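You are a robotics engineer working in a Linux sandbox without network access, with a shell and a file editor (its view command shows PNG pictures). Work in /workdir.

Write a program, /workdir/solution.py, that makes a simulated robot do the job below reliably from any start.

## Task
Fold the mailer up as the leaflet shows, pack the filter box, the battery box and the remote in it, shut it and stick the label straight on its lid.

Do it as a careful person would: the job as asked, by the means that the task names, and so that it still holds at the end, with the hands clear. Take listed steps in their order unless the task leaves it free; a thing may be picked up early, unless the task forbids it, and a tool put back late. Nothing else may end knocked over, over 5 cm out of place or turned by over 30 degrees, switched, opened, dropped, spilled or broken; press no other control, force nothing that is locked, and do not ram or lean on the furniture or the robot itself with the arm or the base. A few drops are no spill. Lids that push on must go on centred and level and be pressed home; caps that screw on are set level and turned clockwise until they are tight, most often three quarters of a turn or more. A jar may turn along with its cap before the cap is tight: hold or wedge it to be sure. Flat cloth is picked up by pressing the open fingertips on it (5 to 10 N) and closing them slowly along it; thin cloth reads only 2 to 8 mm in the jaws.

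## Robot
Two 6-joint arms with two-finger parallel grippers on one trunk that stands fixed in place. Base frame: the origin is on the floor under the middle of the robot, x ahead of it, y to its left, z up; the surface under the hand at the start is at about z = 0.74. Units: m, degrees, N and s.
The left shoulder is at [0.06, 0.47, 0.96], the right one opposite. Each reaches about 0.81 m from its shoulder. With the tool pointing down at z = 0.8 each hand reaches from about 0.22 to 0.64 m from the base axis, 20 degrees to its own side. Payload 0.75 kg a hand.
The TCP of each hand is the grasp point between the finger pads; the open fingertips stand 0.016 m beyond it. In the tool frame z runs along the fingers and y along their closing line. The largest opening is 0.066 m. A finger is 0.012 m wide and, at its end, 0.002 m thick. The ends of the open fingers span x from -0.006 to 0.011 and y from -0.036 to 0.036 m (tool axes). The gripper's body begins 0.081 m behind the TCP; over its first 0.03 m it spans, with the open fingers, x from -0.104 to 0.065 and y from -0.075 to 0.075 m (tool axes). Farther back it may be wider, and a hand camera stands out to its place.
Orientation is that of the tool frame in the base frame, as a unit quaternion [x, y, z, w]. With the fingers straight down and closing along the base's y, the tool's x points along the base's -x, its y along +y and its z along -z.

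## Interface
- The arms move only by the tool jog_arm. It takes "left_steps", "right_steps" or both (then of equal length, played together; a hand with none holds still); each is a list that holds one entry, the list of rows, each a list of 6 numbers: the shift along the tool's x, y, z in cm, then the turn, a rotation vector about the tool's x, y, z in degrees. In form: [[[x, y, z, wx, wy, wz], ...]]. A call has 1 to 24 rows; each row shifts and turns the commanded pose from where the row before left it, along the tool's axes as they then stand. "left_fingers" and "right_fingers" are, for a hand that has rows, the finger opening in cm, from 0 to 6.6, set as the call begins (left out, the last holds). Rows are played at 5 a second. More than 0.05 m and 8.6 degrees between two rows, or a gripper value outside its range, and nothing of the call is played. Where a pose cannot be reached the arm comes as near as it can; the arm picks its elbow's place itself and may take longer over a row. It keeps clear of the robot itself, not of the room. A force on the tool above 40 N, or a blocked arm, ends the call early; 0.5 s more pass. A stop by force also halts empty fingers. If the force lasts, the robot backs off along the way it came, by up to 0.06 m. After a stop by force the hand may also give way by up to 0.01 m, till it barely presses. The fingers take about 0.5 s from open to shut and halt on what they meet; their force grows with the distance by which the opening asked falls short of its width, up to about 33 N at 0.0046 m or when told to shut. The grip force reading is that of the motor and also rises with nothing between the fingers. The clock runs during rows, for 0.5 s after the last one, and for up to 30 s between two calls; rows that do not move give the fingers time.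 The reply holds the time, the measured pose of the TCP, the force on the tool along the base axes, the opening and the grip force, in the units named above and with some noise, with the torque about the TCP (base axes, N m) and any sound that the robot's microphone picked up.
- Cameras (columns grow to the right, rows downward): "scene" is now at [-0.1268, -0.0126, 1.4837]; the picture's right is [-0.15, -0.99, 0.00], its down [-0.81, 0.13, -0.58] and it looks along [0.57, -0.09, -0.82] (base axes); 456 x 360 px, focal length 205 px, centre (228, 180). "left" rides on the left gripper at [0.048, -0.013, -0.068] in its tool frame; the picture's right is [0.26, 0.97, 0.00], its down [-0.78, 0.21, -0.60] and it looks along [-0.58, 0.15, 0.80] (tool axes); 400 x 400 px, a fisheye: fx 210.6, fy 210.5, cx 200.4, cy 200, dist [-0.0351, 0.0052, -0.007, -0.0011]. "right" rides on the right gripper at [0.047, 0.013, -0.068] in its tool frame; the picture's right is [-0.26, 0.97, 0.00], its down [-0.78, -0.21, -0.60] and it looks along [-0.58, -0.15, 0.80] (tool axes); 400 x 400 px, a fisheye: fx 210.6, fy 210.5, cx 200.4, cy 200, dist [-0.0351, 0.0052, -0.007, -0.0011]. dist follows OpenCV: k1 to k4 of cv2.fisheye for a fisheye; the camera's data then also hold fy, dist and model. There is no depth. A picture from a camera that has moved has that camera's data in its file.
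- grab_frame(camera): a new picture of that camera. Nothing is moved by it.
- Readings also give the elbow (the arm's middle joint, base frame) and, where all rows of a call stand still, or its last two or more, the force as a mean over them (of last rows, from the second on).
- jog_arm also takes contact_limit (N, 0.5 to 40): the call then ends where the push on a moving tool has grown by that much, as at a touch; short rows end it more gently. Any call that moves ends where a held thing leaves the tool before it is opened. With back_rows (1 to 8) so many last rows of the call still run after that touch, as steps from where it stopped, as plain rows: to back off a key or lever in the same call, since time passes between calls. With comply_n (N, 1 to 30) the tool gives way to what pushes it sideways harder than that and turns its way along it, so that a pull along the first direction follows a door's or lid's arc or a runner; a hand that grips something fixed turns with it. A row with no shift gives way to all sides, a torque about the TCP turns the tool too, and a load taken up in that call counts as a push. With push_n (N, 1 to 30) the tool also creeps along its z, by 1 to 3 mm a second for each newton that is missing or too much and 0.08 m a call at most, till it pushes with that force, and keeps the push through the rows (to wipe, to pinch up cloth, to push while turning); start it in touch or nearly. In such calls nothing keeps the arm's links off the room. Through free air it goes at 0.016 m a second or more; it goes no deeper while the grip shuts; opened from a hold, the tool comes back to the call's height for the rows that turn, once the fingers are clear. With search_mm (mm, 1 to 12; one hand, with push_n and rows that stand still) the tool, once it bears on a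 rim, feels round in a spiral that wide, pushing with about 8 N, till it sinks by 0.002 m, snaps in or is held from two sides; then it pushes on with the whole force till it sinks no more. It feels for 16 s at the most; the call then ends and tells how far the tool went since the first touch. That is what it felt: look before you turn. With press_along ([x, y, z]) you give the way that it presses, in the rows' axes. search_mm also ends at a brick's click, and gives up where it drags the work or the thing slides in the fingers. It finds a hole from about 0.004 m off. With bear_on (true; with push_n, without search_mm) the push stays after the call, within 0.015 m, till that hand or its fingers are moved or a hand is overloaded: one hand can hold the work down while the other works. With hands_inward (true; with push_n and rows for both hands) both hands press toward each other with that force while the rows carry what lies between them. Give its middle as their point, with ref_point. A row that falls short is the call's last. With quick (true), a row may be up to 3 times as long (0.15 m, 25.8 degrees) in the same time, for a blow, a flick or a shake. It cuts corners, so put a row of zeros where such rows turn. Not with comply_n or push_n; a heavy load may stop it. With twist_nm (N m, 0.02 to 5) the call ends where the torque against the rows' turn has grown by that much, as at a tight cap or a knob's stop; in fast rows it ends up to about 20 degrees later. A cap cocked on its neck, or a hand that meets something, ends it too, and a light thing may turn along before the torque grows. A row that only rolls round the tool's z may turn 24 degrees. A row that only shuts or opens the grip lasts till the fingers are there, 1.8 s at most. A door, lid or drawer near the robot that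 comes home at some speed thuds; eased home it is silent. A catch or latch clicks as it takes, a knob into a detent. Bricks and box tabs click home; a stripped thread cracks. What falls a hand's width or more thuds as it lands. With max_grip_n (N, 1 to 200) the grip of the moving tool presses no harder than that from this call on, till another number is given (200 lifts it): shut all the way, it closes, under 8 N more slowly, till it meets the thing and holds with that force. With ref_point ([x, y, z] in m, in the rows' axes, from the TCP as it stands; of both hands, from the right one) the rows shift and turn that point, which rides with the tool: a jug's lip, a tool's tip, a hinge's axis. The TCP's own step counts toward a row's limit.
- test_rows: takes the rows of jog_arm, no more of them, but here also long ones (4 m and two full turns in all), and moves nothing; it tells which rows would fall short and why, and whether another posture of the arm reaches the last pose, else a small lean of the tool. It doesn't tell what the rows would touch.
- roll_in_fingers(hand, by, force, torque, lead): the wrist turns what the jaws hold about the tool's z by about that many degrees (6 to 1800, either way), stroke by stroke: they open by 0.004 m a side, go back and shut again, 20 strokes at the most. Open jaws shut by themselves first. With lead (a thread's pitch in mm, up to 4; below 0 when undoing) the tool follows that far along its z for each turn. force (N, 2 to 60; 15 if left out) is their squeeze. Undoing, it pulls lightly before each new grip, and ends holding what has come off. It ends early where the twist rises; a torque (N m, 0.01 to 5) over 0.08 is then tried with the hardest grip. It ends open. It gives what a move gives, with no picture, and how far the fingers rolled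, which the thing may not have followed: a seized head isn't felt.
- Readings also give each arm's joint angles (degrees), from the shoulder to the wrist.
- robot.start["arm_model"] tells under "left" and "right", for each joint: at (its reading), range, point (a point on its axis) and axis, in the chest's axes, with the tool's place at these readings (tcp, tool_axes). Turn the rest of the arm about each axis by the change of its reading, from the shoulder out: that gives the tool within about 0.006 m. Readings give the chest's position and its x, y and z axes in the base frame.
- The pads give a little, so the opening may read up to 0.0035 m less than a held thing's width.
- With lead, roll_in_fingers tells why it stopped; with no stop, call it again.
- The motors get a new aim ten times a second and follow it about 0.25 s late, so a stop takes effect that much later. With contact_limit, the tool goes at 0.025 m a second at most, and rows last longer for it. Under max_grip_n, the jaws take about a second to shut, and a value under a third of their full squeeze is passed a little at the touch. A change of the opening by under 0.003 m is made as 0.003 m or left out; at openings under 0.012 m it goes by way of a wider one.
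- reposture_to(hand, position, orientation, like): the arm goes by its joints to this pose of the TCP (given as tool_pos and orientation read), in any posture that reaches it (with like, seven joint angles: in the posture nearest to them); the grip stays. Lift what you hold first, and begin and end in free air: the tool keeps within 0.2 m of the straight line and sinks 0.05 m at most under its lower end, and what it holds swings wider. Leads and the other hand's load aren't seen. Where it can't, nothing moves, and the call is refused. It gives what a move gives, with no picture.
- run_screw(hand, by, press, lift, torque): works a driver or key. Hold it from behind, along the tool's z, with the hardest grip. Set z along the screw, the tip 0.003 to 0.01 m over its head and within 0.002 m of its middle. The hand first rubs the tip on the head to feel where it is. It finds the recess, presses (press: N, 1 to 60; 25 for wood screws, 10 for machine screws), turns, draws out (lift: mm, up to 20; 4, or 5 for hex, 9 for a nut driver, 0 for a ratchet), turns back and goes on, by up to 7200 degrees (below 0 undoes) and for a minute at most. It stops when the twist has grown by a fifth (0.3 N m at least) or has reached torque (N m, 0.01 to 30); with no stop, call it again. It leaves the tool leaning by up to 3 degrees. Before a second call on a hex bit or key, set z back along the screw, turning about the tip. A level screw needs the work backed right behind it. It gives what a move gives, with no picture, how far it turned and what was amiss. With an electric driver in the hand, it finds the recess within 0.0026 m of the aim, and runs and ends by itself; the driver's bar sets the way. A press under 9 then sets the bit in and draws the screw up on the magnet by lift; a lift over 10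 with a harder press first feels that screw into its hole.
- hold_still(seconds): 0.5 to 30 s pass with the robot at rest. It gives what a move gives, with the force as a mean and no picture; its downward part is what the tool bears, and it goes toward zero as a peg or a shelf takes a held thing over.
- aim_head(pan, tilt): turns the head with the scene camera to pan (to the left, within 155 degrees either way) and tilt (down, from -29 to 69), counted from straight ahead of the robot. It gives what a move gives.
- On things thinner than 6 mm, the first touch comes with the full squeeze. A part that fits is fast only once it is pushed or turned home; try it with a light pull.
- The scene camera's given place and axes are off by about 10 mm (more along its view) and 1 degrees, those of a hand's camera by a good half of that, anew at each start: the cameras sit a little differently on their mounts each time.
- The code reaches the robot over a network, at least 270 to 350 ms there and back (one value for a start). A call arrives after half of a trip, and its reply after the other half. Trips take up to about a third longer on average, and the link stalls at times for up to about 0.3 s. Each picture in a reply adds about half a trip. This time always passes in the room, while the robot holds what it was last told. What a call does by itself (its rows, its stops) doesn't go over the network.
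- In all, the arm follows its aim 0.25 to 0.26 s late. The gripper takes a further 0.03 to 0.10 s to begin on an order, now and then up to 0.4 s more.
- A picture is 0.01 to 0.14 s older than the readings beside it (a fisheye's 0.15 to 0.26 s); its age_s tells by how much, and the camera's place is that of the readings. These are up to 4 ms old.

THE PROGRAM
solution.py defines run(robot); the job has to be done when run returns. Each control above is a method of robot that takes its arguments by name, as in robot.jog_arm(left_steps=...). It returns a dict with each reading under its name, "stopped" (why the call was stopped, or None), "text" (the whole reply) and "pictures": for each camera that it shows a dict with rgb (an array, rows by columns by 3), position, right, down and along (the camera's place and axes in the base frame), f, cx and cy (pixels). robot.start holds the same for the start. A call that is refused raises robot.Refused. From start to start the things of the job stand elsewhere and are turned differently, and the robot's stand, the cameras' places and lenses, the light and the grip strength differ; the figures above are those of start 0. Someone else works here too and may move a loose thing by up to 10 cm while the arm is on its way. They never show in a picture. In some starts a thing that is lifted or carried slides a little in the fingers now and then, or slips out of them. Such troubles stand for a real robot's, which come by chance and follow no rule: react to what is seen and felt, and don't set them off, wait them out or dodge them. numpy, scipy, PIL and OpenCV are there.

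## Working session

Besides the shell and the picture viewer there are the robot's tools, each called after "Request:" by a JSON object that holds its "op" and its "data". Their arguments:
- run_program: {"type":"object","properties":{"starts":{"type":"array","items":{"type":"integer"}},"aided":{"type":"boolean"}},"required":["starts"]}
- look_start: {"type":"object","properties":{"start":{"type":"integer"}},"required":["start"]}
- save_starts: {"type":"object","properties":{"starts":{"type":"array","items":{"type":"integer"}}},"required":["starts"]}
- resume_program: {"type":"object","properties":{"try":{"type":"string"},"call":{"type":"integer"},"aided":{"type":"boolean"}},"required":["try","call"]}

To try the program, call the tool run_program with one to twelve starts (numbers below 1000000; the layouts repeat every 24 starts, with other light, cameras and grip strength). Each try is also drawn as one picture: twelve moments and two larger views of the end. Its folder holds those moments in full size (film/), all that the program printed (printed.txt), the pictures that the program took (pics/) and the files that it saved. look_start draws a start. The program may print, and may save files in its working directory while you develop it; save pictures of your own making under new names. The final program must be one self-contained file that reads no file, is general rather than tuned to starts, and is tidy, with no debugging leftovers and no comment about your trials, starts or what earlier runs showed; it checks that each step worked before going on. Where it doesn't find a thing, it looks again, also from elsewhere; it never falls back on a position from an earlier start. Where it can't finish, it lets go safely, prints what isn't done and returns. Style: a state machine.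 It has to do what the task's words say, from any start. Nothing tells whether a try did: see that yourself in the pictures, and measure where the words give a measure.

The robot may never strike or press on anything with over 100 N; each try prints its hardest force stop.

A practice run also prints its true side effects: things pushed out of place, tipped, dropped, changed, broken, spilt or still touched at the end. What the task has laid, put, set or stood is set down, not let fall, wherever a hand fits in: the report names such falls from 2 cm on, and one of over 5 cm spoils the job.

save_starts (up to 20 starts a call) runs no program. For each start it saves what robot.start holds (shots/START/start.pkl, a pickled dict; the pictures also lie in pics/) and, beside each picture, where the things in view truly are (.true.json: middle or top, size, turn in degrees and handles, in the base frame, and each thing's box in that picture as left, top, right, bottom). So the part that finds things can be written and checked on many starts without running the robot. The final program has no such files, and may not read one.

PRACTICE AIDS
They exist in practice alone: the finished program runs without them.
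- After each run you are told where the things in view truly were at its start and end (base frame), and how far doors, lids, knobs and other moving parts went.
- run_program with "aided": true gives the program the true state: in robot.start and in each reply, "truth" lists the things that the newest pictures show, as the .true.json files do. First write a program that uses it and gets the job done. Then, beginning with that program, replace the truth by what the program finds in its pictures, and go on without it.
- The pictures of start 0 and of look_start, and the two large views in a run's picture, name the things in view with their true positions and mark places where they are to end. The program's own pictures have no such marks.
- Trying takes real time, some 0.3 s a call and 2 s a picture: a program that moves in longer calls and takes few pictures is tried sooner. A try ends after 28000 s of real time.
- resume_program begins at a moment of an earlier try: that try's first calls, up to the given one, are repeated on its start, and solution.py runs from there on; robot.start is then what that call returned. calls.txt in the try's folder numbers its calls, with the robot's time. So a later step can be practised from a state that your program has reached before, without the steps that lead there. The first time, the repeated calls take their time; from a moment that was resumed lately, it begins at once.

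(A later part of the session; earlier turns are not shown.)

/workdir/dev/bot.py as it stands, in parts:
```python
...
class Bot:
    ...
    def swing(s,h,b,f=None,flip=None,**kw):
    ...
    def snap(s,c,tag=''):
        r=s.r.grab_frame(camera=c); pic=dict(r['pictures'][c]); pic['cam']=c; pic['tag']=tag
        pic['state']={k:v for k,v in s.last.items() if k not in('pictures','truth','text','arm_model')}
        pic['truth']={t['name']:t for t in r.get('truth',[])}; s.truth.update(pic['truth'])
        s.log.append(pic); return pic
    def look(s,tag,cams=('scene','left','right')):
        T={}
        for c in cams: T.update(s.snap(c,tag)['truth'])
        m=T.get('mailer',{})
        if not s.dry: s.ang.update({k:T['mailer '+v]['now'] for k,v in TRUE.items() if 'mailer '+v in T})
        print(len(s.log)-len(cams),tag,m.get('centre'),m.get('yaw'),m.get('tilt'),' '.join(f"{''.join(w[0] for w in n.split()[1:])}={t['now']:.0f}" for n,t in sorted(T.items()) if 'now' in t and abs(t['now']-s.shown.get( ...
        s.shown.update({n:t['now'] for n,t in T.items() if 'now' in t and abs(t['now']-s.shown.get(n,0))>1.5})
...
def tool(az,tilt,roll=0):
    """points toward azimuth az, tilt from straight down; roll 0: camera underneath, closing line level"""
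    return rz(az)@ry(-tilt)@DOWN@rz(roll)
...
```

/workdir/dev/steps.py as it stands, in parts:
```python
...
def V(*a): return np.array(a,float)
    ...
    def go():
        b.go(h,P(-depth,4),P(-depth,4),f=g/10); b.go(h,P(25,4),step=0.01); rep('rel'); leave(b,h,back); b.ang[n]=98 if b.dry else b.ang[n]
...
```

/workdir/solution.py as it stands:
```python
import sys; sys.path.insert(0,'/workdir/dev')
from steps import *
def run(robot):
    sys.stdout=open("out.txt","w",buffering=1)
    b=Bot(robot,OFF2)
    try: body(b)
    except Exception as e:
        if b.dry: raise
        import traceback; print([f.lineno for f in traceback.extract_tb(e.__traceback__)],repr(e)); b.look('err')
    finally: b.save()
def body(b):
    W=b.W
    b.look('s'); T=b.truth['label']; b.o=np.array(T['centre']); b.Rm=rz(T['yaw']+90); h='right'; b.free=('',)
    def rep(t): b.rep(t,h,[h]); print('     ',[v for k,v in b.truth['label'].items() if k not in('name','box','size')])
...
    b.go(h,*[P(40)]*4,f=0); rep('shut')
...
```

Request:
{"op": "run_program", "data": {"starts": [2], "aided": true}}

```text
start 2: the program ran to its end; ended at 44 s after 34 calls; force stops 0; side effects: none; picture: runs/053_start2/film.png
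truly, at the start (base frame, m): mailer middle [0.347, 0.01, 0.741], turned -69.0 degrees; filter box middle [0.444, 0.343, 0.756], turned 108.0 degrees; mailer inside top [0.351, 0.011, 0.743], turned -69.0 degrees; battery box middle [0.368, 0.319, 0.756], turned 115.0 degrees; remote middle [0.518, 0.367, 0.756], turned 102.0 degrees; label middle [0.389, -0.322, 0.815], turned -76.0 degrees; order board middle [0.449, 0.345, 0.744], turned 108.0 degrees; mailer left lid wing middle [0.465, 0.162, 0.741], turned to 0.0 degrees (shut 90.0, open 0.0); mailer left back ear middle [0.385, 0.139, 0.741], turned to 0.0 degrees (shut 90.0, open 0.0); mailer front wall middle [0.27, -0.02, 0.741], turned to 0.0 degrees (shut 90.0, open 0.0); mailer left inner wall middle [0.28, 0.186, 0.741], turned to -0.0 degrees (shut 90.0, open 0.0); mailer left front ear middle [0.233, 0.081, 0.741], turned to -0.0 degrees (shut 90.0, open 0.0); mailer left wall top middle [0.292, 0.154, 0.741], turned to -0.0 degrees (shut 90.0, open 0.0); mailer right front ear middle [0.309, -0.12, 0.741], turned to -0.0 degrees (shut 90.0, open 0.0); mailer left outer wall middle [0.304, 0.122, 0.741], turned to -0.0 degrees (shut 90.0, open 0.0); mailer right outer wall middle [0.39, -0.102, 0.741], turned to -0.0 degrees (shut 90.0, open 0.0)
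truly, at the end (base frame, m): mailer middle [0.347, 0.01, 0.741], turned -69.0 degrees; filter box middle [0.444, 0.343, 0.756], turned 108.0 degrees; mailer inside top [0.351, 0.011, 0.743], turned -69.0 degrees; battery box middle [0.368, 0.319, 0.756], turned 115.0 degrees; remote middle [0.518, 0.367, 0.756], turned 102.0 degrees; label middle [0.39, -0.322, 0.815], turned -76.0 degrees; label feeder middle [0.437, -0.31, 0.777], turned -76.0 degrees; mailer right inner wall middle [0.414, -0.167, 0.741], turned to -0.0 degrees (shut 90.0, open 0.0); mailer right wall top middle [0.402, -0.135, 0.741], turned to -0.0 degrees (shut 90.0, open 0.0); mailer right outer wall middle [0.39, -0.102, 0.741], turned to -0.0 degrees (shut 90.0, open 0.0); mailer right front ear middle [0.309, -0.12, 0.741], turned to -0.0 degrees (shut 90.0, open 0.0); mailer right back ear middle [0.462, -0.062, 0.741], turned to 0.0 degrees (shut 90.0, open 0.0); order board middle [0.449, 0.345, 0.744], turned 108.0 degrees; mailer left lid wing middle [0.465, 0.162, 0.741], turned to 0.0 degrees (shut 90.0, open 0.0); mailer left back ear middle [0.385, 0.139, 0.741], turned to 0.0 degrees (shut 90.0, open 0.0); mailer left inner wall middle [0.28, 0.186, 0.741], turned to -0.0 degrees (shut 90.0, open 0.0)
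truly, parts that move: mailer left lid wing turns from 90 (shut) to 0 (open) degrees: 0 at the start, 0 to 0 on the way, 0 at the end; mailer left back ear turns from 90 (shut) to 0 (open) degrees: 0 at the start, 0 to 0 on the way, 0 at the end; mailer front wall turns from 90 (shut) to 0 (open) degrees: 0 at the start, 0 to 0 on the way, 0 at the end; mailer left inner wall turns from 90 (shut) to 0 (open) degrees: -0 at the start, -0 to -0 on the way, -0 at the end; mailer left front ear turns from 90 (shut) to 0 (open) degrees: -0 at the start, -0 to -0 on the way, -0 at the end; mailer left wall top turns from 90 (shut) to 0 (open) degrees: -0 at the start, -0 to -0 on the way, -0 at the end; mailer right front ear turns from 90 (shut) to 0 (open) degrees: -0 at the start, -0 to -0 on the way, -0 at the end; mailer left outer wall turns from 90 (shut) to 0 (open) degrees: -0 at the start, -0 to -0 on the way, -0 at the end
```

```bash
cd /workdir && dev/o "4,5,7,9,11,12,13,15" 4 1
```

```text
1 s [0.347, 0.01, 0.741] -69.0 0 
t13 [-20.1  -0.4   2.2] [-7. -7.  7.] 0.0299 4 at [0.347, 0.01, 0.741] -69.0 0 
      [[0.389, -0.322, 0.815], -76.0, 0, [0.815, 0.816]]
t16 [-18.2  -0.1   8.6] [-2. -2. -6.] 0.0 5 shut [0.347, 0.01, 0.741] -69.0 0 
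      [[0.393, -0.322, 0.823], -76.0, 0, [0.815, 0.83]]
t18 [-14.3   0.   11.7] [-2. -1. -4.] 0.0 6 60 [0.347, 0.01, 0.741] -69.0 0 
      [[0.395, -0.322, 0.825], -76.0, 0, [0.815, 0.835]]
t21 [-9.6  0.2 12.3] [-6. -6.  3.] 0.0 7 80 [0.347, 0.01, 0.741] -69.0 0 
      [[0.398, -0.322, 0.827], -76.0, 0, [0.815, 0.839]]
t24 [-6.  -0.5 10.9] [-6. -4.  2.] 0.0 8 100 [0.347, 0.01, 0.741] -69.0 0 
      [[0.398, -0.322, 0.827], -76.0, 0, [0.815, 0.839]]
t26 [-2.9 -0.6  8.5] [-8. -7.  2.] 0.0 9 120 [0.347, 0.01, 0.741] -69.0 0 
      [[0.398, -0.322, 0.826], -76.0, 0, [0.815, 0.837]]
t28 [-2.9 -0.1  8.8] [-11.  -8. -11.] 0.0 10 d4 [0.347, 0.01, 0.741] -69.0 0 
      [[0.397, -0.322, 0.826], -76.0, 0, [0.815, 0.837]]
t30 [-1.4  0.1 12. ] [ -6.  -5. -15.] 0.0 11 d8 [0.347, 0.01, 0.741] -69.0 0 
      [[0.397, -0.322, 0.826], -76.0, 0, [0.815, 0.837]]
t32 [ 1.2 -0.1 16.9] [ -8.  -5. -15.] 0.0 12 d14 [0.347, 0.01, 0.741] -69.0 0 
      [[0.39, -0.322, 0.826], -76.0, 0, [0.815, 0.837]]
t35 [ 2.6  0.1 23. ] [-10.  -4. -15.] 0.0 13 d22 [0.347, 0.01, 0.741] -69.0 0 
      [[0.39, -0.322, 0.826], -76.0, 0, [0.815, 0.838]]
   ! ['stopped in row 1 (right hand): the held thing left the tool; the commanded pose is now the measured one']
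t40 [11.4  0.5 40. ] [-4. -3. -8.] 0.0 14 d35 [0.347, 0.01, 0.741] -69.0 0 
      [[0.39, -0.322, 0.815], -76.0, 0, [0.815, 0.816]]
t43 [18.1 -0.7 49.9] [-16.  -9.  -0.] 0.0 15 d50 [0.347, 0.01, 0.741] -69.0 0 
      [[0.39, -0.322, 0.815], -76.0, 0, [0.815, 0.816]]
34 43.2 s grab_frame
```

View /workdir/viz/a.png

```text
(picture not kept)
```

```bash
cd /workdir; dev/mq <<'E'
b.look('s'); T=b.truth['label']; b.o=np.array(T['centre']); b.Rm=rz(T['yaw']+90); h='right'; b.free=('',)
def rep(t): b.rep(t,h,[h]); print('     ',[v for k,v in b.truth['label'].items() if k not in('name','box','size')])
def P(a,d=0,dz=0,r=0):
    Q=ry(a); S=rx(-r); H=V(0,-15,0); return W(H+S@(V(-10,-33,0)+Q@V(-7-d,0,0)-H)+EZ*dz,S@Q@tool(-25,90,-90))
b.swing(h,P(40,50),f=3); b.go(h,P(40,25,-12),P(40,0,-3),step=0.01); rep('at')
b.go(h,*[P(40)]*4,f=0); rep('shut')
for z in (4,8): b.go(h,P(40,0,z),step=0.003); rep('z'+str(z))
for r in (10,20,30,40): b.go(h,P(40,0,6,r),step=0.003); rep('r'+str(r))
for z in (12,20,30,50): b.go(h,P(40,0,z,40),step=0.002); rep('z'+str(z))
E
python dev/dry.py 2
```

```text
[6, 17] {'r-elbow': (-13, '')}
[6, 18] {'r-feeder': (6, 'f+')}
[6, 19] {'r-feeder': (4, 'f+')}
[6, 19] {'r-feeder': (6, 'f+')}
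[6, 20] {'r-plate': (0, 'wrist')}
[6, 21] {'r-plate': (6, 'wrist')}
dry ok
```

Request:
{"op": "run_program", "data": {"starts": [2], "aided": true}}

```text
start 2: the program ran to its end; ended at 39 s after 32 calls; force stops 0; side effects: order label is still touched; picture: runs/054_start2/film.png
truly, at the start (base frame, m): mailer middle [0.347, 0.01, 0.741], turned -69.0 degrees; filter box middle [0.444, 0.343, 0.756], turned 108.0 degrees; mailer inside top [0.351, 0.011, 0.743], turned -69.0 degrees; battery box middle [0.368, 0.319, 0.756], turned 115.0 degrees; remote middle [0.518, 0.367, 0.756], turned 102.0 degrees; label middle [0.389, -0.322, 0.815], turned -76.0 degrees; order board middle [0.449, 0.345, 0.744], turned 108.0 degrees; mailer left lid wing middle [0.465, 0.162, 0.741], turned to 0.0 degrees (shut 90.0, open 0.0); mailer left back ear middle [0.385, 0.139, 0.741], turned to 0.0 degrees (shut 90.0, open 0.0); mailer front wall middle [0.27, -0.02, 0.741], turned to 0.0 degrees (shut 90.0, open 0.0); mailer left inner wall middle [0.28, 0.186, 0.741], turned to -0.0 degrees (shut 90.0, open 0.0); mailer left front ear middle [0.233, 0.081, 0.741], turned to -0.0 degrees (shut 90.0, open 0.0); mailer left wall top middle [0.292, 0.154, 0.741], turned to -0.0 degrees (shut 90.0, open 0.0); mailer right front ear middle [0.309, -0.12, 0.741], turned to -0.0 degrees (shut 90.0, open 0.0); mailer left outer wall middle [0.304, 0.122, 0.741], turned to -0.0 degrees (shut 90.0, open 0.0); mailer right outer wall middle [0.39, -0.102, 0.741], turned to -0.0 degrees (shut 90.0, open 0.0)
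truly, at the end (base frame, m): mailer middle [0.347, 0.01, 0.741], turned -69.0 degrees; filter box middle [0.444, 0.343, 0.756], turned 108.0 degrees; mailer inside top [0.351, 0.011, 0.743], turned -69.0 degrees; battery box middle [0.368, 0.319, 0.756], turned 115.0 degrees; remote middle [0.518, 0.367, 0.756], turned 102.0 degrees; label middle [0.389, -0.328, 0.855], turned -81.0 degrees; label feeder middle [0.433, -0.312, 0.777], turned -77.0 degrees; mailer right inner wall middle [0.414, -0.167, 0.741], turned to -0.0 degrees (shut 90.0, open 0.0); mailer right wall top middle [0.402, -0.135, 0.741], turned to -0.0 degrees (shut 90.0, open 0.0); mailer right front ear middle [0.309, -0.12, 0.741], turned to -0.0 degrees (shut 90.0, open 0.0); mailer right outer wall middle [0.39, -0.102, 0.741], turned to -0.0 degrees (shut 90.0, open 0.0); order board middle [0.449, 0.345, 0.744], turned 108.0 degrees; mailer left lid wing middle [0.465, 0.162, 0.741], turned to 0.0 degrees (shut 90.0, open 0.0); mailer left back ear middle [0.385, 0.139, 0.741], turned to 0.0 degrees (shut 90.0, open 0.0); mailer right back ear middle [0.462, -0.062, 0.741], turned to 0.0 degrees (shut 90.0, open 0.0); mailer left inner wall middle [0.28, 0.186, 0.741], turned to -0.0 degrees (shut 90.0, open 0.0)
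truly, parts that move: mailer left lid wing turns from 90 (shut) to 0 (open) degrees: 0 at the start, 0 to 0 on the way, 0 at the end; mailer left back ear turns from 90 (shut) to 0 (open) degrees: 0 at the start, 0 to 0 on the way, 0 at the end; mailer front wall turns from 90 (shut) to 0 (open) degrees: 0 at the start, 0 to 0 on the way, 0 at the end; mailer left inner wall turns from 90 (shut) to 0 (open) degrees: -0 at the start, -0 to -0 on the way, -0 at the end; mailer left front ear turns from 90 (shut) to 0 (open) degrees: -0 at the start, -0 to -0 on the way, -0 at the end; mailer left wall top turns from 90 (shut) to 0 (open) degrees: -0 at the start, -0 to -0 on the way, -0 at the end; mailer right front ear turns from 90 (shut) to 0 (open) degrees: -0 at the start, -0 to -0 on the way, -0 at the end; mailer left outer wall turns from 90 (shut) to 0 (open) degrees: -0 at the start, -0 to -0 on the way, -0 at the end
```

```bash
cd /workdir && dev/o "4,5,7,9,11,12,13,15" 4 1
```

```text
1 s [0.347, 0.01, 0.741] -69.0 0 
t14 [-15.7 -33.6   0.3] [-7. -4.  6.] 0.0299 4 at [0.347, 0.01, 0.741] -69.0 0 
      [[0.389, -0.322, 0.815], -76.0, 0, [0.815, 0.816]]
t16 [-14.5 -33.    4.1] [ 13.   6. -16.] 0.0 5 shut [0.347, 0.01, 0.741] -69.0 0 
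      [[0.389, -0.322, 0.823], -76.0, 0, [0.815, 0.831]]
t18 [-15.1 -32.8   4.2] [ 14.   7. -22.] 0.0 6 z4 [0.347, 0.01, 0.741] -69.0 0 
      [[0.388, -0.322, 0.823], -77.0, 0, [0.815, 0.831]]
t20 [-16.9 -32.5   4.6] [ 14.  11. -27.] 0.0 7 z8 [0.347, 0.01, 0.741] -69.0 0 
      [[0.386, -0.322, 0.823], -77.0, 0, [0.815, 0.831]]
t22 [-17.5 -31.9   7.3] [-4. -6. -0.] 0.0 8 r10 [0.347, 0.01, 0.741] -69.0 0 
      [[0.386, -0.321, 0.825], -77.0, 0, [0.815, 0.836]]
t24 [-15.1 -31.9  15.4] [-4. -9.  6.] 0.0 9 r20 [0.347, 0.01, 0.741] -69.0 0 
      [[0.39, -0.321, 0.83], -80.0, 10, [0.815, 0.845]]
t26 [-15.9 -29.8  18.8] [-3. -8.  7.] 0.0 10 r30 [0.347, 0.01, 0.741] -69.0 0 
      [[0.39, -0.321, 0.832], -81.0, 10, [0.815, 0.85]]
t28 [-15.8 -28.   21.9] [-2. -9. 10.] 0.0 11 r40 [0.347, 0.01, 0.741] -69.0 0 
      [[0.389, -0.319, 0.834], -79.0, 17, [0.815, 0.854]]
t30 [-15.  -26.   26.7] [  4.   4. -11.] 0.0 12 z12 [0.347, 0.01, 0.741] -69.0 0 
      [[0.39, -0.319, 0.837], -80.0, 19, [0.815, 0.858]]
t32 [-14.7 -25.6  34.9] [  6.   6. -12.] 0.0 13 z20 [0.347, 0.01, 0.741] -69.0 0 
      [[0.392, -0.321, 0.841], -84.0, 25, [0.815, 0.867]]
t35 [-14.6 -24.9  44.5] [  4.   6. -11.] 0.0 14 z30 [0.347, 0.01, 0.741] -69.0 0 
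      [[0.392, -0.322, 0.846], -84.0, 32, [0.815, 0.876]]
t39 [-15.1 -26.5  63.5] [  5.   8. -11.] 0.0 15 z50 [0.347, 0.01, 0.741] -69.0 0 
      [[0.39, -0.328, 0.855], -81.0, 45, [0.815, 0.895]]
32 39.0 s grab_frame
```

View /workdir/viz/a.png

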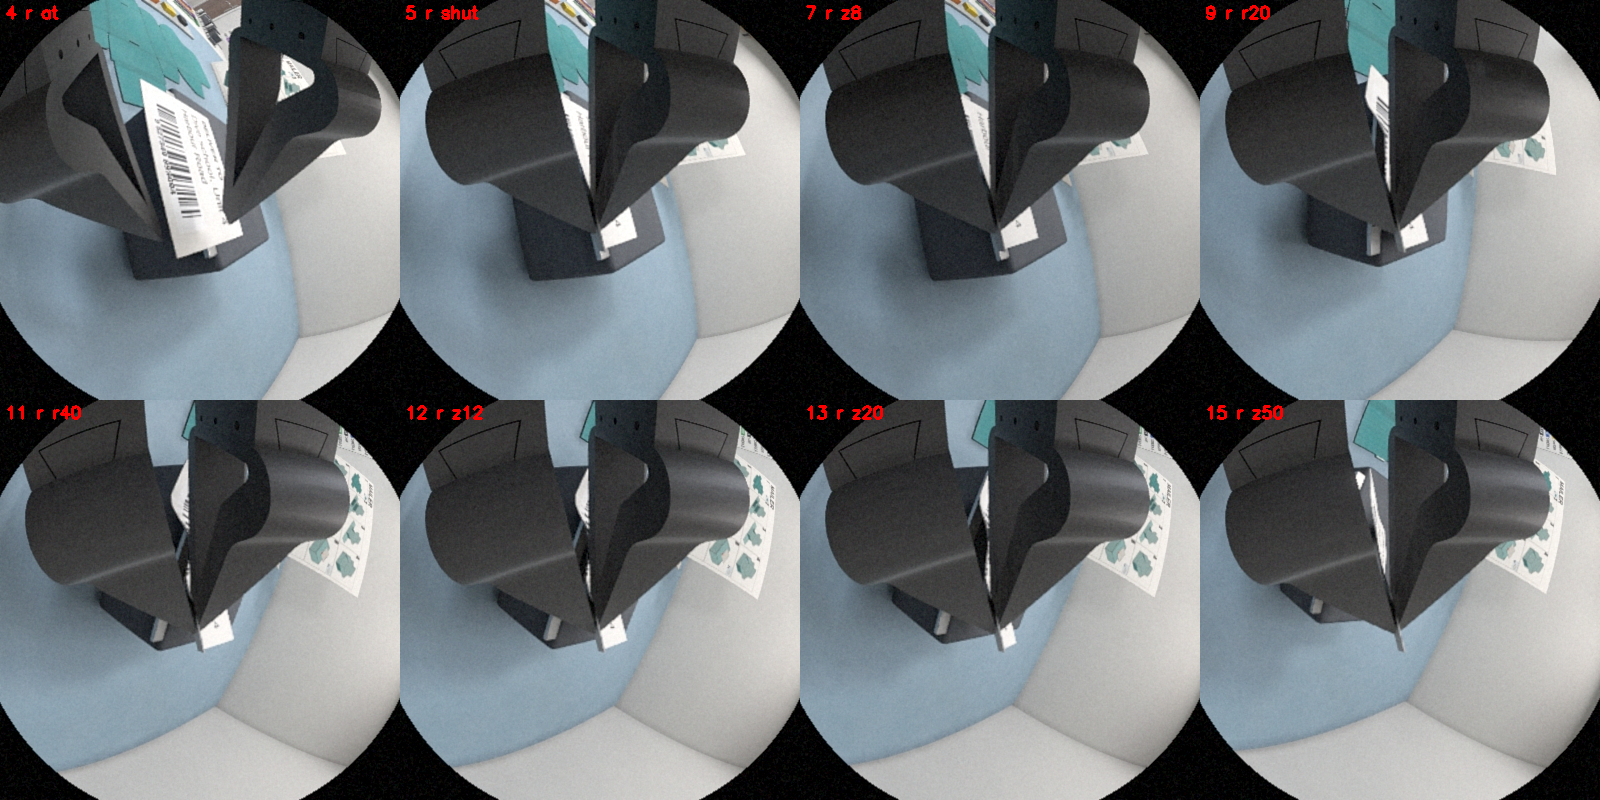

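```bash
cd /workdir; dev/mq 048 <<'E'
b.look('s'); o0,R0=np.array([.341,.008,.7415]),rz(-3); T=b.truth['label']; b.o=np.array(T['centre']); b.Rm=rz(T['yaw']+90); h='right'; b.free=('',)
def rep(t): b.rep(t,h,[h]); print('     ',[v for k,v in b.truth['label'].items() if k not in('name','box','size')])
def P(a,d=0,dz=0,r=0,dx=0):
    Q=ry(a); S=rx(-r); return W(S@(V(-10+dx,0,0)+Q@V(-8-d,0,0))+EZ*dz,S@Q@tool(0,90,-90))
b.swing(h,P(60,50),f=3); b.go(h,P(60,20,-12,dx=-10),P(60,0,-8,dx=-10),P(60,0,-3),step=0.01); rep('at')
b.go(h,*[P(60)]*4,f=0); rep('shut')
for r in (5,10,15,-5,-10,-15): b.go(h,P(60,0,4,r),step=0.003); rep('r'+str(r))
for z in (12,20): b.go(h,P(60,0,z,0),step=0.002); rep('z'+str(z))
assert b.dry or b.truth['label']['foot_top_z'][1]>0.85
b.go(h,P(60,0,80)); rep('up')
b.o,b.Rm=o0+V(0,0,.0645),R0; b.go(h,P(60,0,80)); b.swing('left',W((40,130,30),tool(-90,60,0)),f=6.6)
for a in (60,45): b.go(h,P(a,0,80)); rep('over'); b.snap('left')
E
```

```text
[6, 17] {'r-sing': (-2, '')}
[6, 18] {'r-sing': (-1, '')}
[6, 19] {'r-sing': (-7, '')}
[6, 19] {'r-sing': (-10, ''), 'r-feeder': (7, 'f+')}
[6, 19] {'r-feeder': (6, 'f+')}
[6, 20] {'r-sing': (-11, '')}
[6, 20] {'r-sing': (0, '')}
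dry ok   turned off by 3
   turned off by 4
```

Request:
{"op": "resume_program", "data": {"try": "048_start2", "call": 548, "aided": true}}

```text
start 2: the program ran to its end; ended at 950 s after 30 calls; force stops 0; side effects: none; picture: runs/055_start2/film.png
truly, at the start (base frame, m): mailer middle [0.347, 0.01, 0.741], turned -69.0 degrees; filter box middle [0.444, 0.343, 0.756], turned 108.0 degrees; mailer inside top [0.351, 0.011, 0.743], turned -69.0 degrees; battery box middle [0.368, 0.319, 0.756], turned 115.0 degrees; remote middle [0.518, 0.367, 0.756], turned 102.0 degrees; label middle [0.389, -0.322, 0.815], turned -76.0 degrees; order board middle [0.449, 0.345, 0.744], turned 108.0 degrees; mailer left lid wing middle [0.465, 0.162, 0.741], turned to 0.0 degrees (shut 90.0, open 0.0); mailer left back ear middle [0.385, 0.139, 0.741], turned to 0.0 degrees (shut 90.0, open 0.0); mailer front wall middle [0.27, -0.02, 0.741], turned to 0.0 degrees (shut 90.0, open 0.0); mailer left inner wall middle [0.28, 0.186, 0.741], turned to -0.0 degrees (shut 90.0, open 0.0); mailer left front ear middle [0.233, 0.081, 0.741], turned to -0.0 degrees (shut 90.0, open 0.0); mailer left wall top middle [0.292, 0.154, 0.741], turned to -0.0 degrees (shut 90.0, open 0.0); mailer right front ear middle [0.309, -0.12, 0.741], turned to -0.0 degrees (shut 90.0, open 0.0); mailer left outer wall middle [0.304, 0.122, 0.741], turned to -0.0 degrees (shut 90.0, open 0.0); mailer right outer wall middle [0.39, -0.102, 0.741], turned to -0.0 degrees (shut 90.0, open 0.0)
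truly, at the end (base frame, m): filter box middle [0.444, 0.343, 0.756], turned 108.0 degrees; battery box middle [0.368, 0.319, 0.756], turned 115.0 degrees; label middle [0.386, -0.324, 0.815], turned -76.0 degrees; label feeder middle [0.433, -0.312, 0.777], turned -76.0 degrees; mailer left wall top middle [0.345, 0.093, 0.804], turned to 95.0 degrees (shut 90.0, open 0.0); mailer left outer wall middle [0.345, 0.096, 0.773], turned to 89.6 degrees (shut 90.0, open 0.0); mailer left lid wing middle [0.345, 0.08, 0.781], turned to 101.2 degrees (shut 90.0, open 0.0); mailer lid middle [0.341, 0.008, 0.803], turned to 90.3 degrees (shut 90.0, open 0.0); mailer right wall top middle [0.336, -0.077, 0.805], turned to 81.8 degrees (shut 90.0, open 0.0); order board middle [0.449, 0.345, 0.744], turned 108.0 degrees; mailer right outer wall middle [0.336, -0.081, 0.773], turned to 89.6 degrees (shut 90.0, open 0.0); mailer tuck flap middle [0.292, 0.01, 0.774], turned to 89.3 degrees (shut 90.0, open 0.0); mailer front wall middle [0.289, 0.01, 0.773], turned to 89.2 degrees (shut 90.0, open 0.0); mailer right inner wall middle [0.337, -0.073, 0.775], turned to 97.4 degrees (shut 90.0, open 0.0)
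truly, parts that move: mailer left lid wing turns from 90 (shut) to 0 (open) degrees: 0 at the start, 0 to 101.2 on the way, 101.2 at the end; mailer left back ear turns from 90 (shut) to 0 (open) degrees: 0 at the start, 0 to 0 on the way, 0 at the end; mailer front wall turns from 90 (shut) to 0 (open) degrees: 0 at the start, 0 to 89.2 on the way, 89.2 at the end; mailer left inner wall turns from 90 (shut) to 0 (open) degrees: -0 at the start, -0 to 84.4 on the way, 84.4 at the end; mailer left front ear turns from 90 (shut) to 0 (open) degrees: -0 at the start, -0 to -0 on the way, -0 at the end; mailer left wall top turns from 90 (shut) to 0 (open) degrees: -0 at the start, -0 to 95 on the way, 95 at the end; mailer right front ear turns from 90 (shut) to 0 (open) degrees: -0 at the start, -0 to -0 on the way, -0 at the end; mailer left outer wall turns from 90 (shut) to 0 (open) degrees: -0 at the start, -0 to 89.6 on the way, 89.6 at the end
```

```bash
cd /workdir && dev/o "4,5,7,8,11,12,13,14" 4 1
```

```text
1 s None None None fw=89 llw=101 low=90 lwt=95 l=90 riw=97 row=90 rwt=82 tf=89
t928 [-15.3  -0.6   2.1] [-10.  -5.   2.] 0.0299 4 at None None None 
      [[0.389, -0.322, 0.816], -76.0, 0, [0.815, 0.817]]
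t930 [-12.   -0.3   9.2] [ 3. -1. -4.] 0.0 5 shut None None None 
      [[0.391, -0.322, 0.825], -77.0, 0, [0.815, 0.836]]
t932 [-12.1  -0.6   9.8] [ 1. -5. -3.] 0.0 6 r5 None None None 
      [[0.391, -0.322, 0.825], -77.0, 0, [0.815, 0.836]]
t934 [-12.3  -1.   10.1] [ 2. -8. -2.] 0.0003 7 r10 None None None liw=84
      [[0.391, -0.322, 0.825], -77.0, 0, [0.815, 0.836]]
t936 [-12.4  -1.3  10.1] [ 1. -7.  0.] 0.0006 8 r15 None None None 
      [[0.391, -0.322, 0.825], -77.0, 0, [0.815, 0.836]]
t938 [-13.1   0.6  10. ] [17. 10. -9.] 0.0 9 r-5 None None None 
      [[0.391, -0.322, 0.825], -77.0, 0, [0.815, 0.836]]
   turned off by 3
t940 [-13.2   0.9   9.3] [16.  8. -6.] 0.0006 10 r-10 None None None 
      [[0.391, -0.322, 0.825], -77.0, 0, [0.815, 0.835]]
   turned off by 3
t942 [-14.3  -0.4  10.9] [-11.   1.   4.] 0.0014 11 r-15 None None None 
      [[0.39, -0.323, 0.825], -76.0, 0, [0.815, 0.836]]
   turned off by 4
t945 [-17.6  -0.8  12.6] [-6. -7. -6.] 0.0 12 z12 None None None 
      [[0.387, -0.323, 0.826], -77.0, 0, [0.816, 0.836]]
t948 [-20.2  -1.7  16.6] [  2.  -1. -19.] 0.0 13 z20 None None None 
      [[0.386, -0.324, 0.826], -76.0, 0, [0.815, 0.837]]
[6, 21] AssertionError()
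14 err None None None 
578 949.5 s grab_frame
```

View /workdir/viz/a.png

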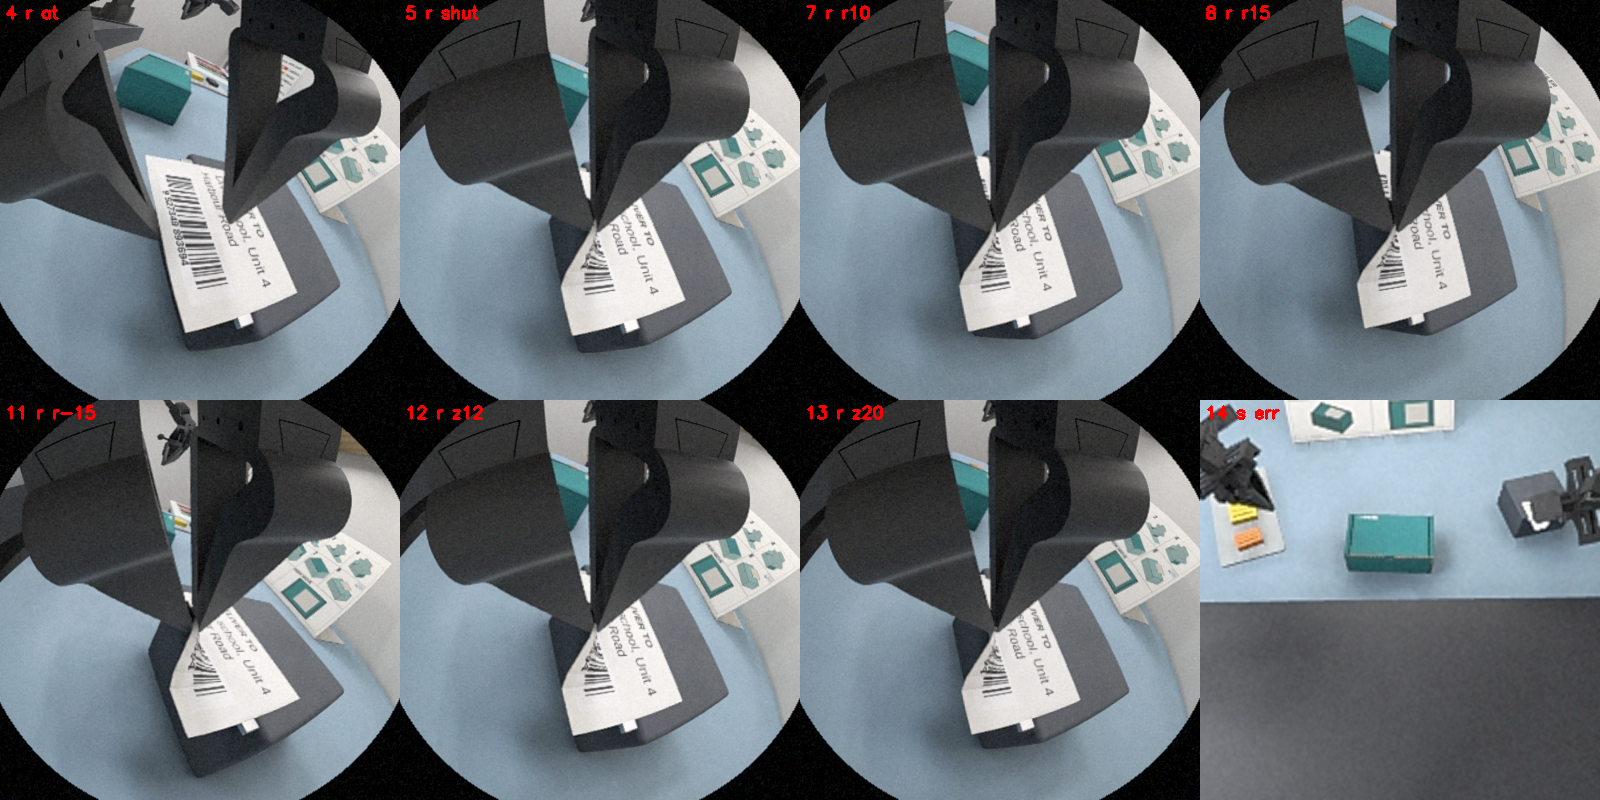

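```bash
cd /workdir; dev/mq 048 <<'E'
b.look('s'); o0,R0=np.array([.341,.008,.7415]),rz(-3); T=b.truth['label']; b.o=np.array(T['centre']); b.Rm=rz(T['yaw']+90); h='right'; b.free=('',)
def rep(t): b.rep(t,h,[h]); print('     ',[v for k,v in b.truth['label'].items() if k not in('name','box','size')])
def P(a,d=0,dz=0,r=0,dx=0):
    Q=ry(a); S=rx(r); H=V(0,15,0); return W(H+S@(V(-8+dx,32,0)+Q@V(-9-d,0,0)-H)+EZ*dz,S@Q@tool(-15,90,-90))
b.swing(h,P(55,50),f=3); b.go(h,P(55,20,-12,dx=-12),P(55,0,-10,dx=-12),P(55,0,-3),step=0.01); rep('at')
b.go(h,*[P(55)]*4,f=0); rep('shut')
for r in (5,10,15,25): b.go(h,P(55,0,2,r),step=0.003); rep('r'+str(r))
for z in (10,20,35): b.go(h,P(55,0,z,25),step=0.002); rep('z'+str(z))
assert b.dry or b.truth['label']['foot_top_z'][1]>0.86
b.go(h,P(55,0,90,25)); rep('up')
b.o,b.Rm=o0+V(0,0,.0645),R0; b.go(h,P(55,0,90)); b.swing('left',W((40,150,30),tool(-90,60,0)),f=6.6)
for a in (55,35): b.go(h,P(a,0,70)); rep('over'); b.snap('left')
E
```

```text
[6, 17] {'r-feeder': (6, 'f+')}
[6, 18] {'r-feeder': (4, 'f+')}
[6, 19] {'r-sing': (-6, '')}
[6, 20] {'r-sing': (-4, '')}
[6, 22] {'r-sing': (-1, '')}
[6, 23] {'r-elbow': (-3, '')}
dry ok   turned off by 5
   turned off by 4
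```

Request:
{"op": "resume_program", "data": {"try": "048_start2", "call": 548, "aided": true}}

```text
start 2: the program ran to its end; ended at 964 s after 35 calls; force stops 0; side effects: order label is still touched; order label does not stay where it was left; picture: runs/056_start2/film.png
truly, at the start (base frame, m): mailer middle [0.347, 0.01, 0.741], turned -69.0 degrees; filter box middle [0.444, 0.343, 0.756], turned 108.0 degrees; mailer inside top [0.351, 0.011, 0.743], turned -69.0 degrees; battery box middle [0.368, 0.319, 0.756], turned 115.0 degrees; remote middle [0.518, 0.367, 0.756], turned 102.0 degrees; label middle [0.389, -0.322, 0.815], turned -76.0 degrees; order board middle [0.449, 0.345, 0.744], turned 108.0 degrees; mailer left lid wing middle [0.465, 0.162, 0.741], turned to 0.0 degrees (shut 90.0, open 0.0); mailer left back ear middle [0.385, 0.139, 0.741], turned to 0.0 degrees (shut 90.0, open 0.0); mailer front wall middle [0.27, -0.02, 0.741], turned to 0.0 degrees (shut 90.0, open 0.0); mailer left inner wall middle [0.28, 0.186, 0.741], turned to -0.0 degrees (shut 90.0, open 0.0); mailer left front ear middle [0.233, 0.081, 0.741], turned to -0.0 degrees (shut 90.0, open 0.0); mailer left wall top middle [0.292, 0.154, 0.741], turned to -0.0 degrees (shut 90.0, open 0.0); mailer right front ear middle [0.309, -0.12, 0.741], turned to -0.0 degrees (shut 90.0, open 0.0); mailer left outer wall middle [0.304, 0.122, 0.741], turned to -0.0 degrees (shut 90.0, open 0.0); mailer right outer wall middle [0.39, -0.102, 0.741], turned to -0.0 degrees (shut 90.0, open 0.0)
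truly, at the end (base frame, m): filter box middle [0.444, 0.343, 0.756], turned 108.0 degrees; battery box middle [0.368, 0.319, 0.756], turned 115.0 degrees; label middle [0.336, 0.01, 0.866], turned -98.0 degrees; mailer left wall top middle [0.345, 0.093, 0.804], turned to 95.0 degrees (shut 90.0, open 0.0); mailer lid middle [0.341, 0.008, 0.803], turned to 90.3 degrees (shut 90.0, open 0.0); mailer left outer wall middle [0.345, 0.096, 0.773], turned to 89.6 degrees (shut 90.0, open 0.0); mailer left inner wall middle [0.345, 0.089, 0.773], turned to 84.4 degrees (shut 90.0, open 0.0); mailer tuck flap middle [0.292, 0.01, 0.774], turned to 89.3 degrees (shut 90.0, open 0.0); mailer front wall middle [0.289, 0.01, 0.773], turned to 89.2 degrees (shut 90.0, open 0.0); mailer back wall middle [0.392, 0.005, 0.773], turned to 91.2 degrees (shut 90.0, open 0.0); mailer right wall top middle [0.336, -0.077, 0.805], turned to 81.8 degrees (shut 90.0, open 0.0); mailer right lid wing middle [0.338, -0.064, 0.781], turned to 103.3 degrees (shut 90.0, open 0.0); mailer right inner wall middle [0.337, -0.073, 0.775], turned to 97.4 degrees (shut 90.0, open 0.0); mailer right outer wall middle [0.336, -0.081, 0.773], turned to 89.6 degrees (shut 90.0, open 0.0); order board middle [0.449, 0.345, 0.744], turned 108.0 degrees; label feeder middle [0.436, -0.311, 0.777], turned -76.0 degrees
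truly, parts that move: mailer left lid wing turns from 90 (shut) to 0 (open) degrees: 0 at the start, 0 to 101.2 on the way, 101.2 at the end; mailer left back ear turns from 90 (shut) to 0 (open) degrees: 0 at the start, 0 to 0 on the way, 0 at the end; mailer front wall turns from 90 (shut) to 0 (open) degrees: 0 at the start, 0 to 89.2 on the way, 89.2 at the end; mailer left inner wall turns from 90 (shut) to 0 (open) degrees: -0 at the start, -0 to 84.4 on the way, 84.4 at the end; mailer left front ear turns from 90 (shut) to 0 (open) degrees: -0 at the start, -0 to -0 on the way, -0 at the end; mailer left wall top turns from 90 (shut) to 0 (open) degrees: -0 at the start, -0 to 95 on the way, 95 at the end; mailer right front ear turns from 90 (shut) to 0 (open) degrees: -0 at the start, -0 to 89.5 on the way, 89.5 at the end; mailer left outer wall turns from 90 (shut) to 0 (open) degrees: -0 at the start, -0 to 89.6 on the way, 89.6 at the end
```

```bash
cd /workdir && dev/o "5,7,9,11,12,13,15,17" 4 1
```

```text
1 s None None None fw=89 llw=101 low=90 lwt=95 l=90 riw=97 row=90 rwt=82 tf=89
t928 [-14.1  31.8   4.8] [-4. -2. -7.] 0.0299 4 at None None None liw=84
      [[0.389, -0.322, 0.818], -76.0, 0, [0.815, 0.82]]
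t930 [-12.8  32.    6.2] [ 4. -2. -7.] 0.0 5 shut None None None 
      [[0.393, -0.322, 0.825], -76.0, 0, [0.815, 0.835]]
t932 [-12.9  31.4   8. ] [ 12.  12. -13.] 0.0 6 r5 None None None 
      [[0.393, -0.322, 0.827], -76.0, 4, [0.815, 0.84]]
t934 [-12.8  30.3  11.4] [ 8.  8. -7.] 0.0 7 r10 None None None 
      [[0.393, -0.323, 0.829], -76.0, 6, [0.815, 0.843]]
t936 [-12.7  29.7  13.4] [10.  9. -5.] 0.0 8 r15 None None None 
      [[0.393, -0.323, 0.83], -76.0, 5, [0.815, 0.845]]
t938 [-12.9  27.7  16.1] [10.  8. -4.] 0.0 9 r25 None None None 
      [[0.393, -0.324, 0.832], -76.0, 6, [0.815, 0.849]]
t940 [-13.3  26.5  23.2] [10.  5. -4.] 0.0 10 z10 None None None 
      [[0.394, -0.323, 0.835], -73.0, 14, [0.815, 0.856]]
t943 [-13.5  27.   33.5] [ 2. -4. -5.] 0.0 11 z20 None None None 
      [[0.394, -0.322, 0.841], -72.0, 23, [0.815, 0.866]]
t946 [-14.1  26.8  47.6] [-0. -4. -9.] 0.0 12 z35 None None None 
      [[0.393, -0.321, 0.848], -71.0, 37, [0.815, 0.88]]
t948 [-14.   29.2 102.8] [ -1.   1. -10.] 0.0 13 up None None None 
      [[0.377, -0.317, 0.888], -81.0, 64, [0.841, 0.936]]
   turned off by 5
   turned off by 4
t960 [-14.2  31.2  73.4] [ -4. -12.   2.] 0.0 14 over None None None bw=91 rfe=90 rlw=103
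      [[0.333, 0.008, 0.859], -96.0, 59, [0.825, 0.892]]
t963 [-15.1  34.6  77.4] [1. 5. 4.] 0.0 16 over None None None 
      [[0.336, 0.01, 0.866], -98.0, 41, [0.839, 0.893]]
583 963.6 s grab_frame
```

View /workdir/viz/a.png

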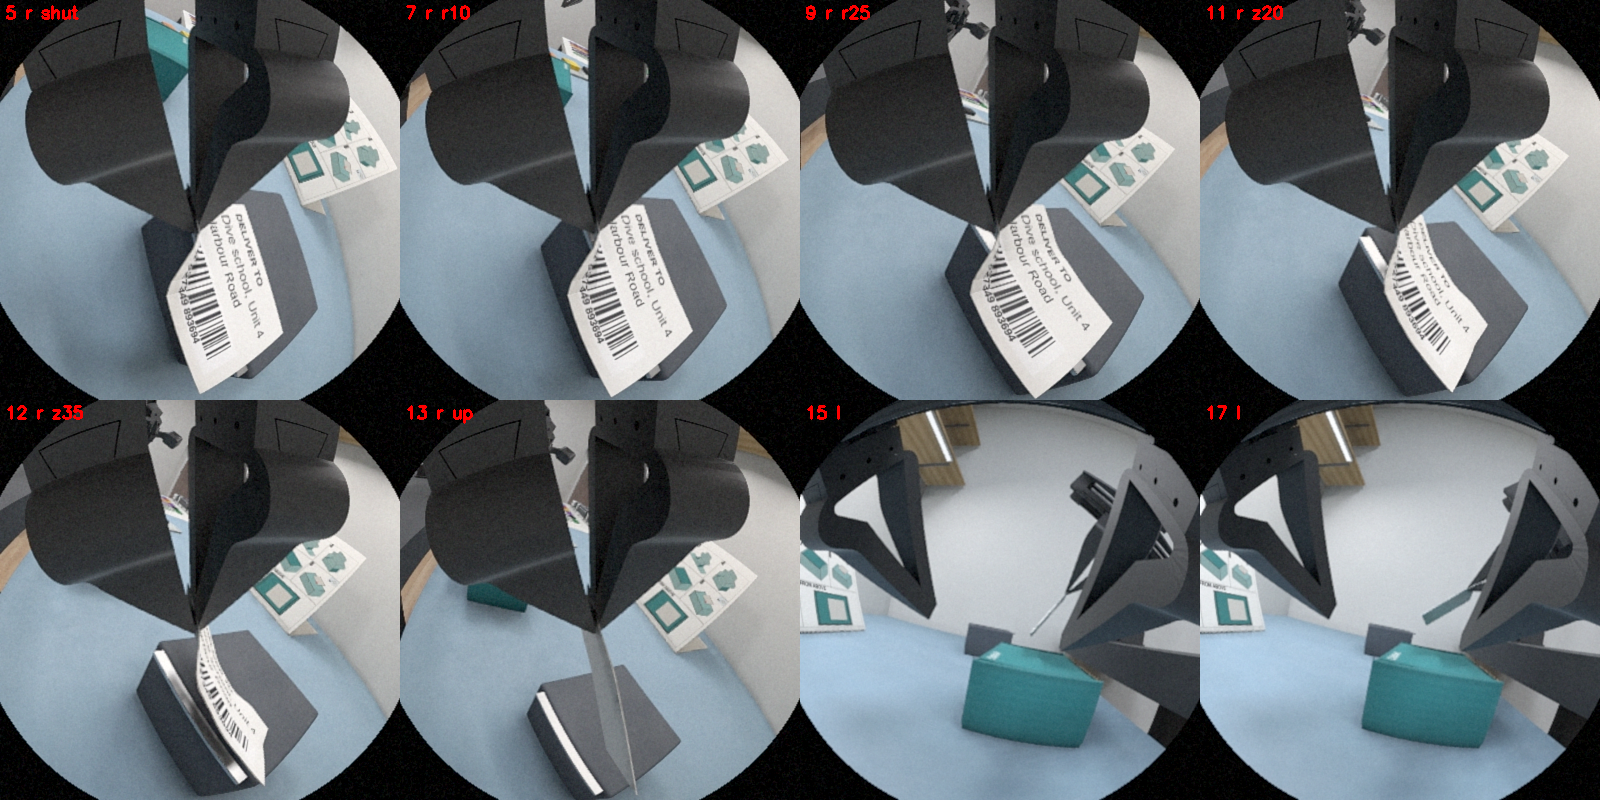

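```bash
cd /workdir; dev/mq 056 <<'E'
b.look('s'); b.o,b.Rm=np.array([.341,.008,.8055]),rz(-3); h='right'; b.free=('',)
def rep(t): b.rep(t,h,[h,'left']); print('     ',[v for k,v in b.truth['label'].items() if k not in('name','box','size')])
def P(a,d=0,dz=0,r=0,dx=0,N=0):
    Q=ry(a); S=rx(r); H=V(0,15,0); return W(H+S@(V(-8+dx,32,0)+Q@V(-9-d,0,0)-H)+EZ*dz,S@Q@tool(-15,90,-90),F=-EZ*N)
b.go('left',W((-10,130,20),tool(-90,60,0)))
for z in (35,25,15,8,3,0): b.go(h,P(40,0,z),step=0.003); rep('z%d'%z)
b.go(h,P(40,0,-3),step=0.003); rep('N')
b.go(h,*[P(40,0,3)]*3,f=0.8); rep('open')
for d in (6,14,24,40): b.go(h,P(40,d,3),step=0.002); rep('d%d'%d)
E
```

```text
[6, 18] {'r-elbow': (-3, ''), 'hands': (2, 'l.f-/brk')}
[6, 18] {'r-elbow': (-1, ''), 'hands': (-1, 'l.f-/brk')}
[6, 18] {'r-elbow': (-2, ''), 'hands': (-7, 'l.f-/brk')}
[6, 18] {'r-plate': (6, 'rail')}
[6, 18] {'hands': (-10, 'r.brk/f-'), 'r-plate': (4, 'rail'), 'r-q2': (4, '')}
[6, 18] {'hands': (-12, 'r.brk/f-'), 'r-plate': (1, 'rail')}
[6, 19] {'r-q2': (3, ''), 'hands': (-11, 'r.brk/f-'), 'r-plate': (0, 'rail')}
[6, 20] {'hands': (1, 'l.f-/brk')}
[6, 21] {'hands': (-11, 'r.brk/f-'), 'r-q2': (4, ''), 'r-plate': (3, 'rail')}
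[6, 21] {'r-elbow': (-1, ''), 'hands': (-8, 'r.brk/f-')}
[6, 21] {'r-elbow': (0, ''), 'hands': (-1, 'r.brk/f-'), 'r-plate': (2, 'rail')}
[6, 21] {'hands': (5, 'l.f-/brk')}
dry ok
```

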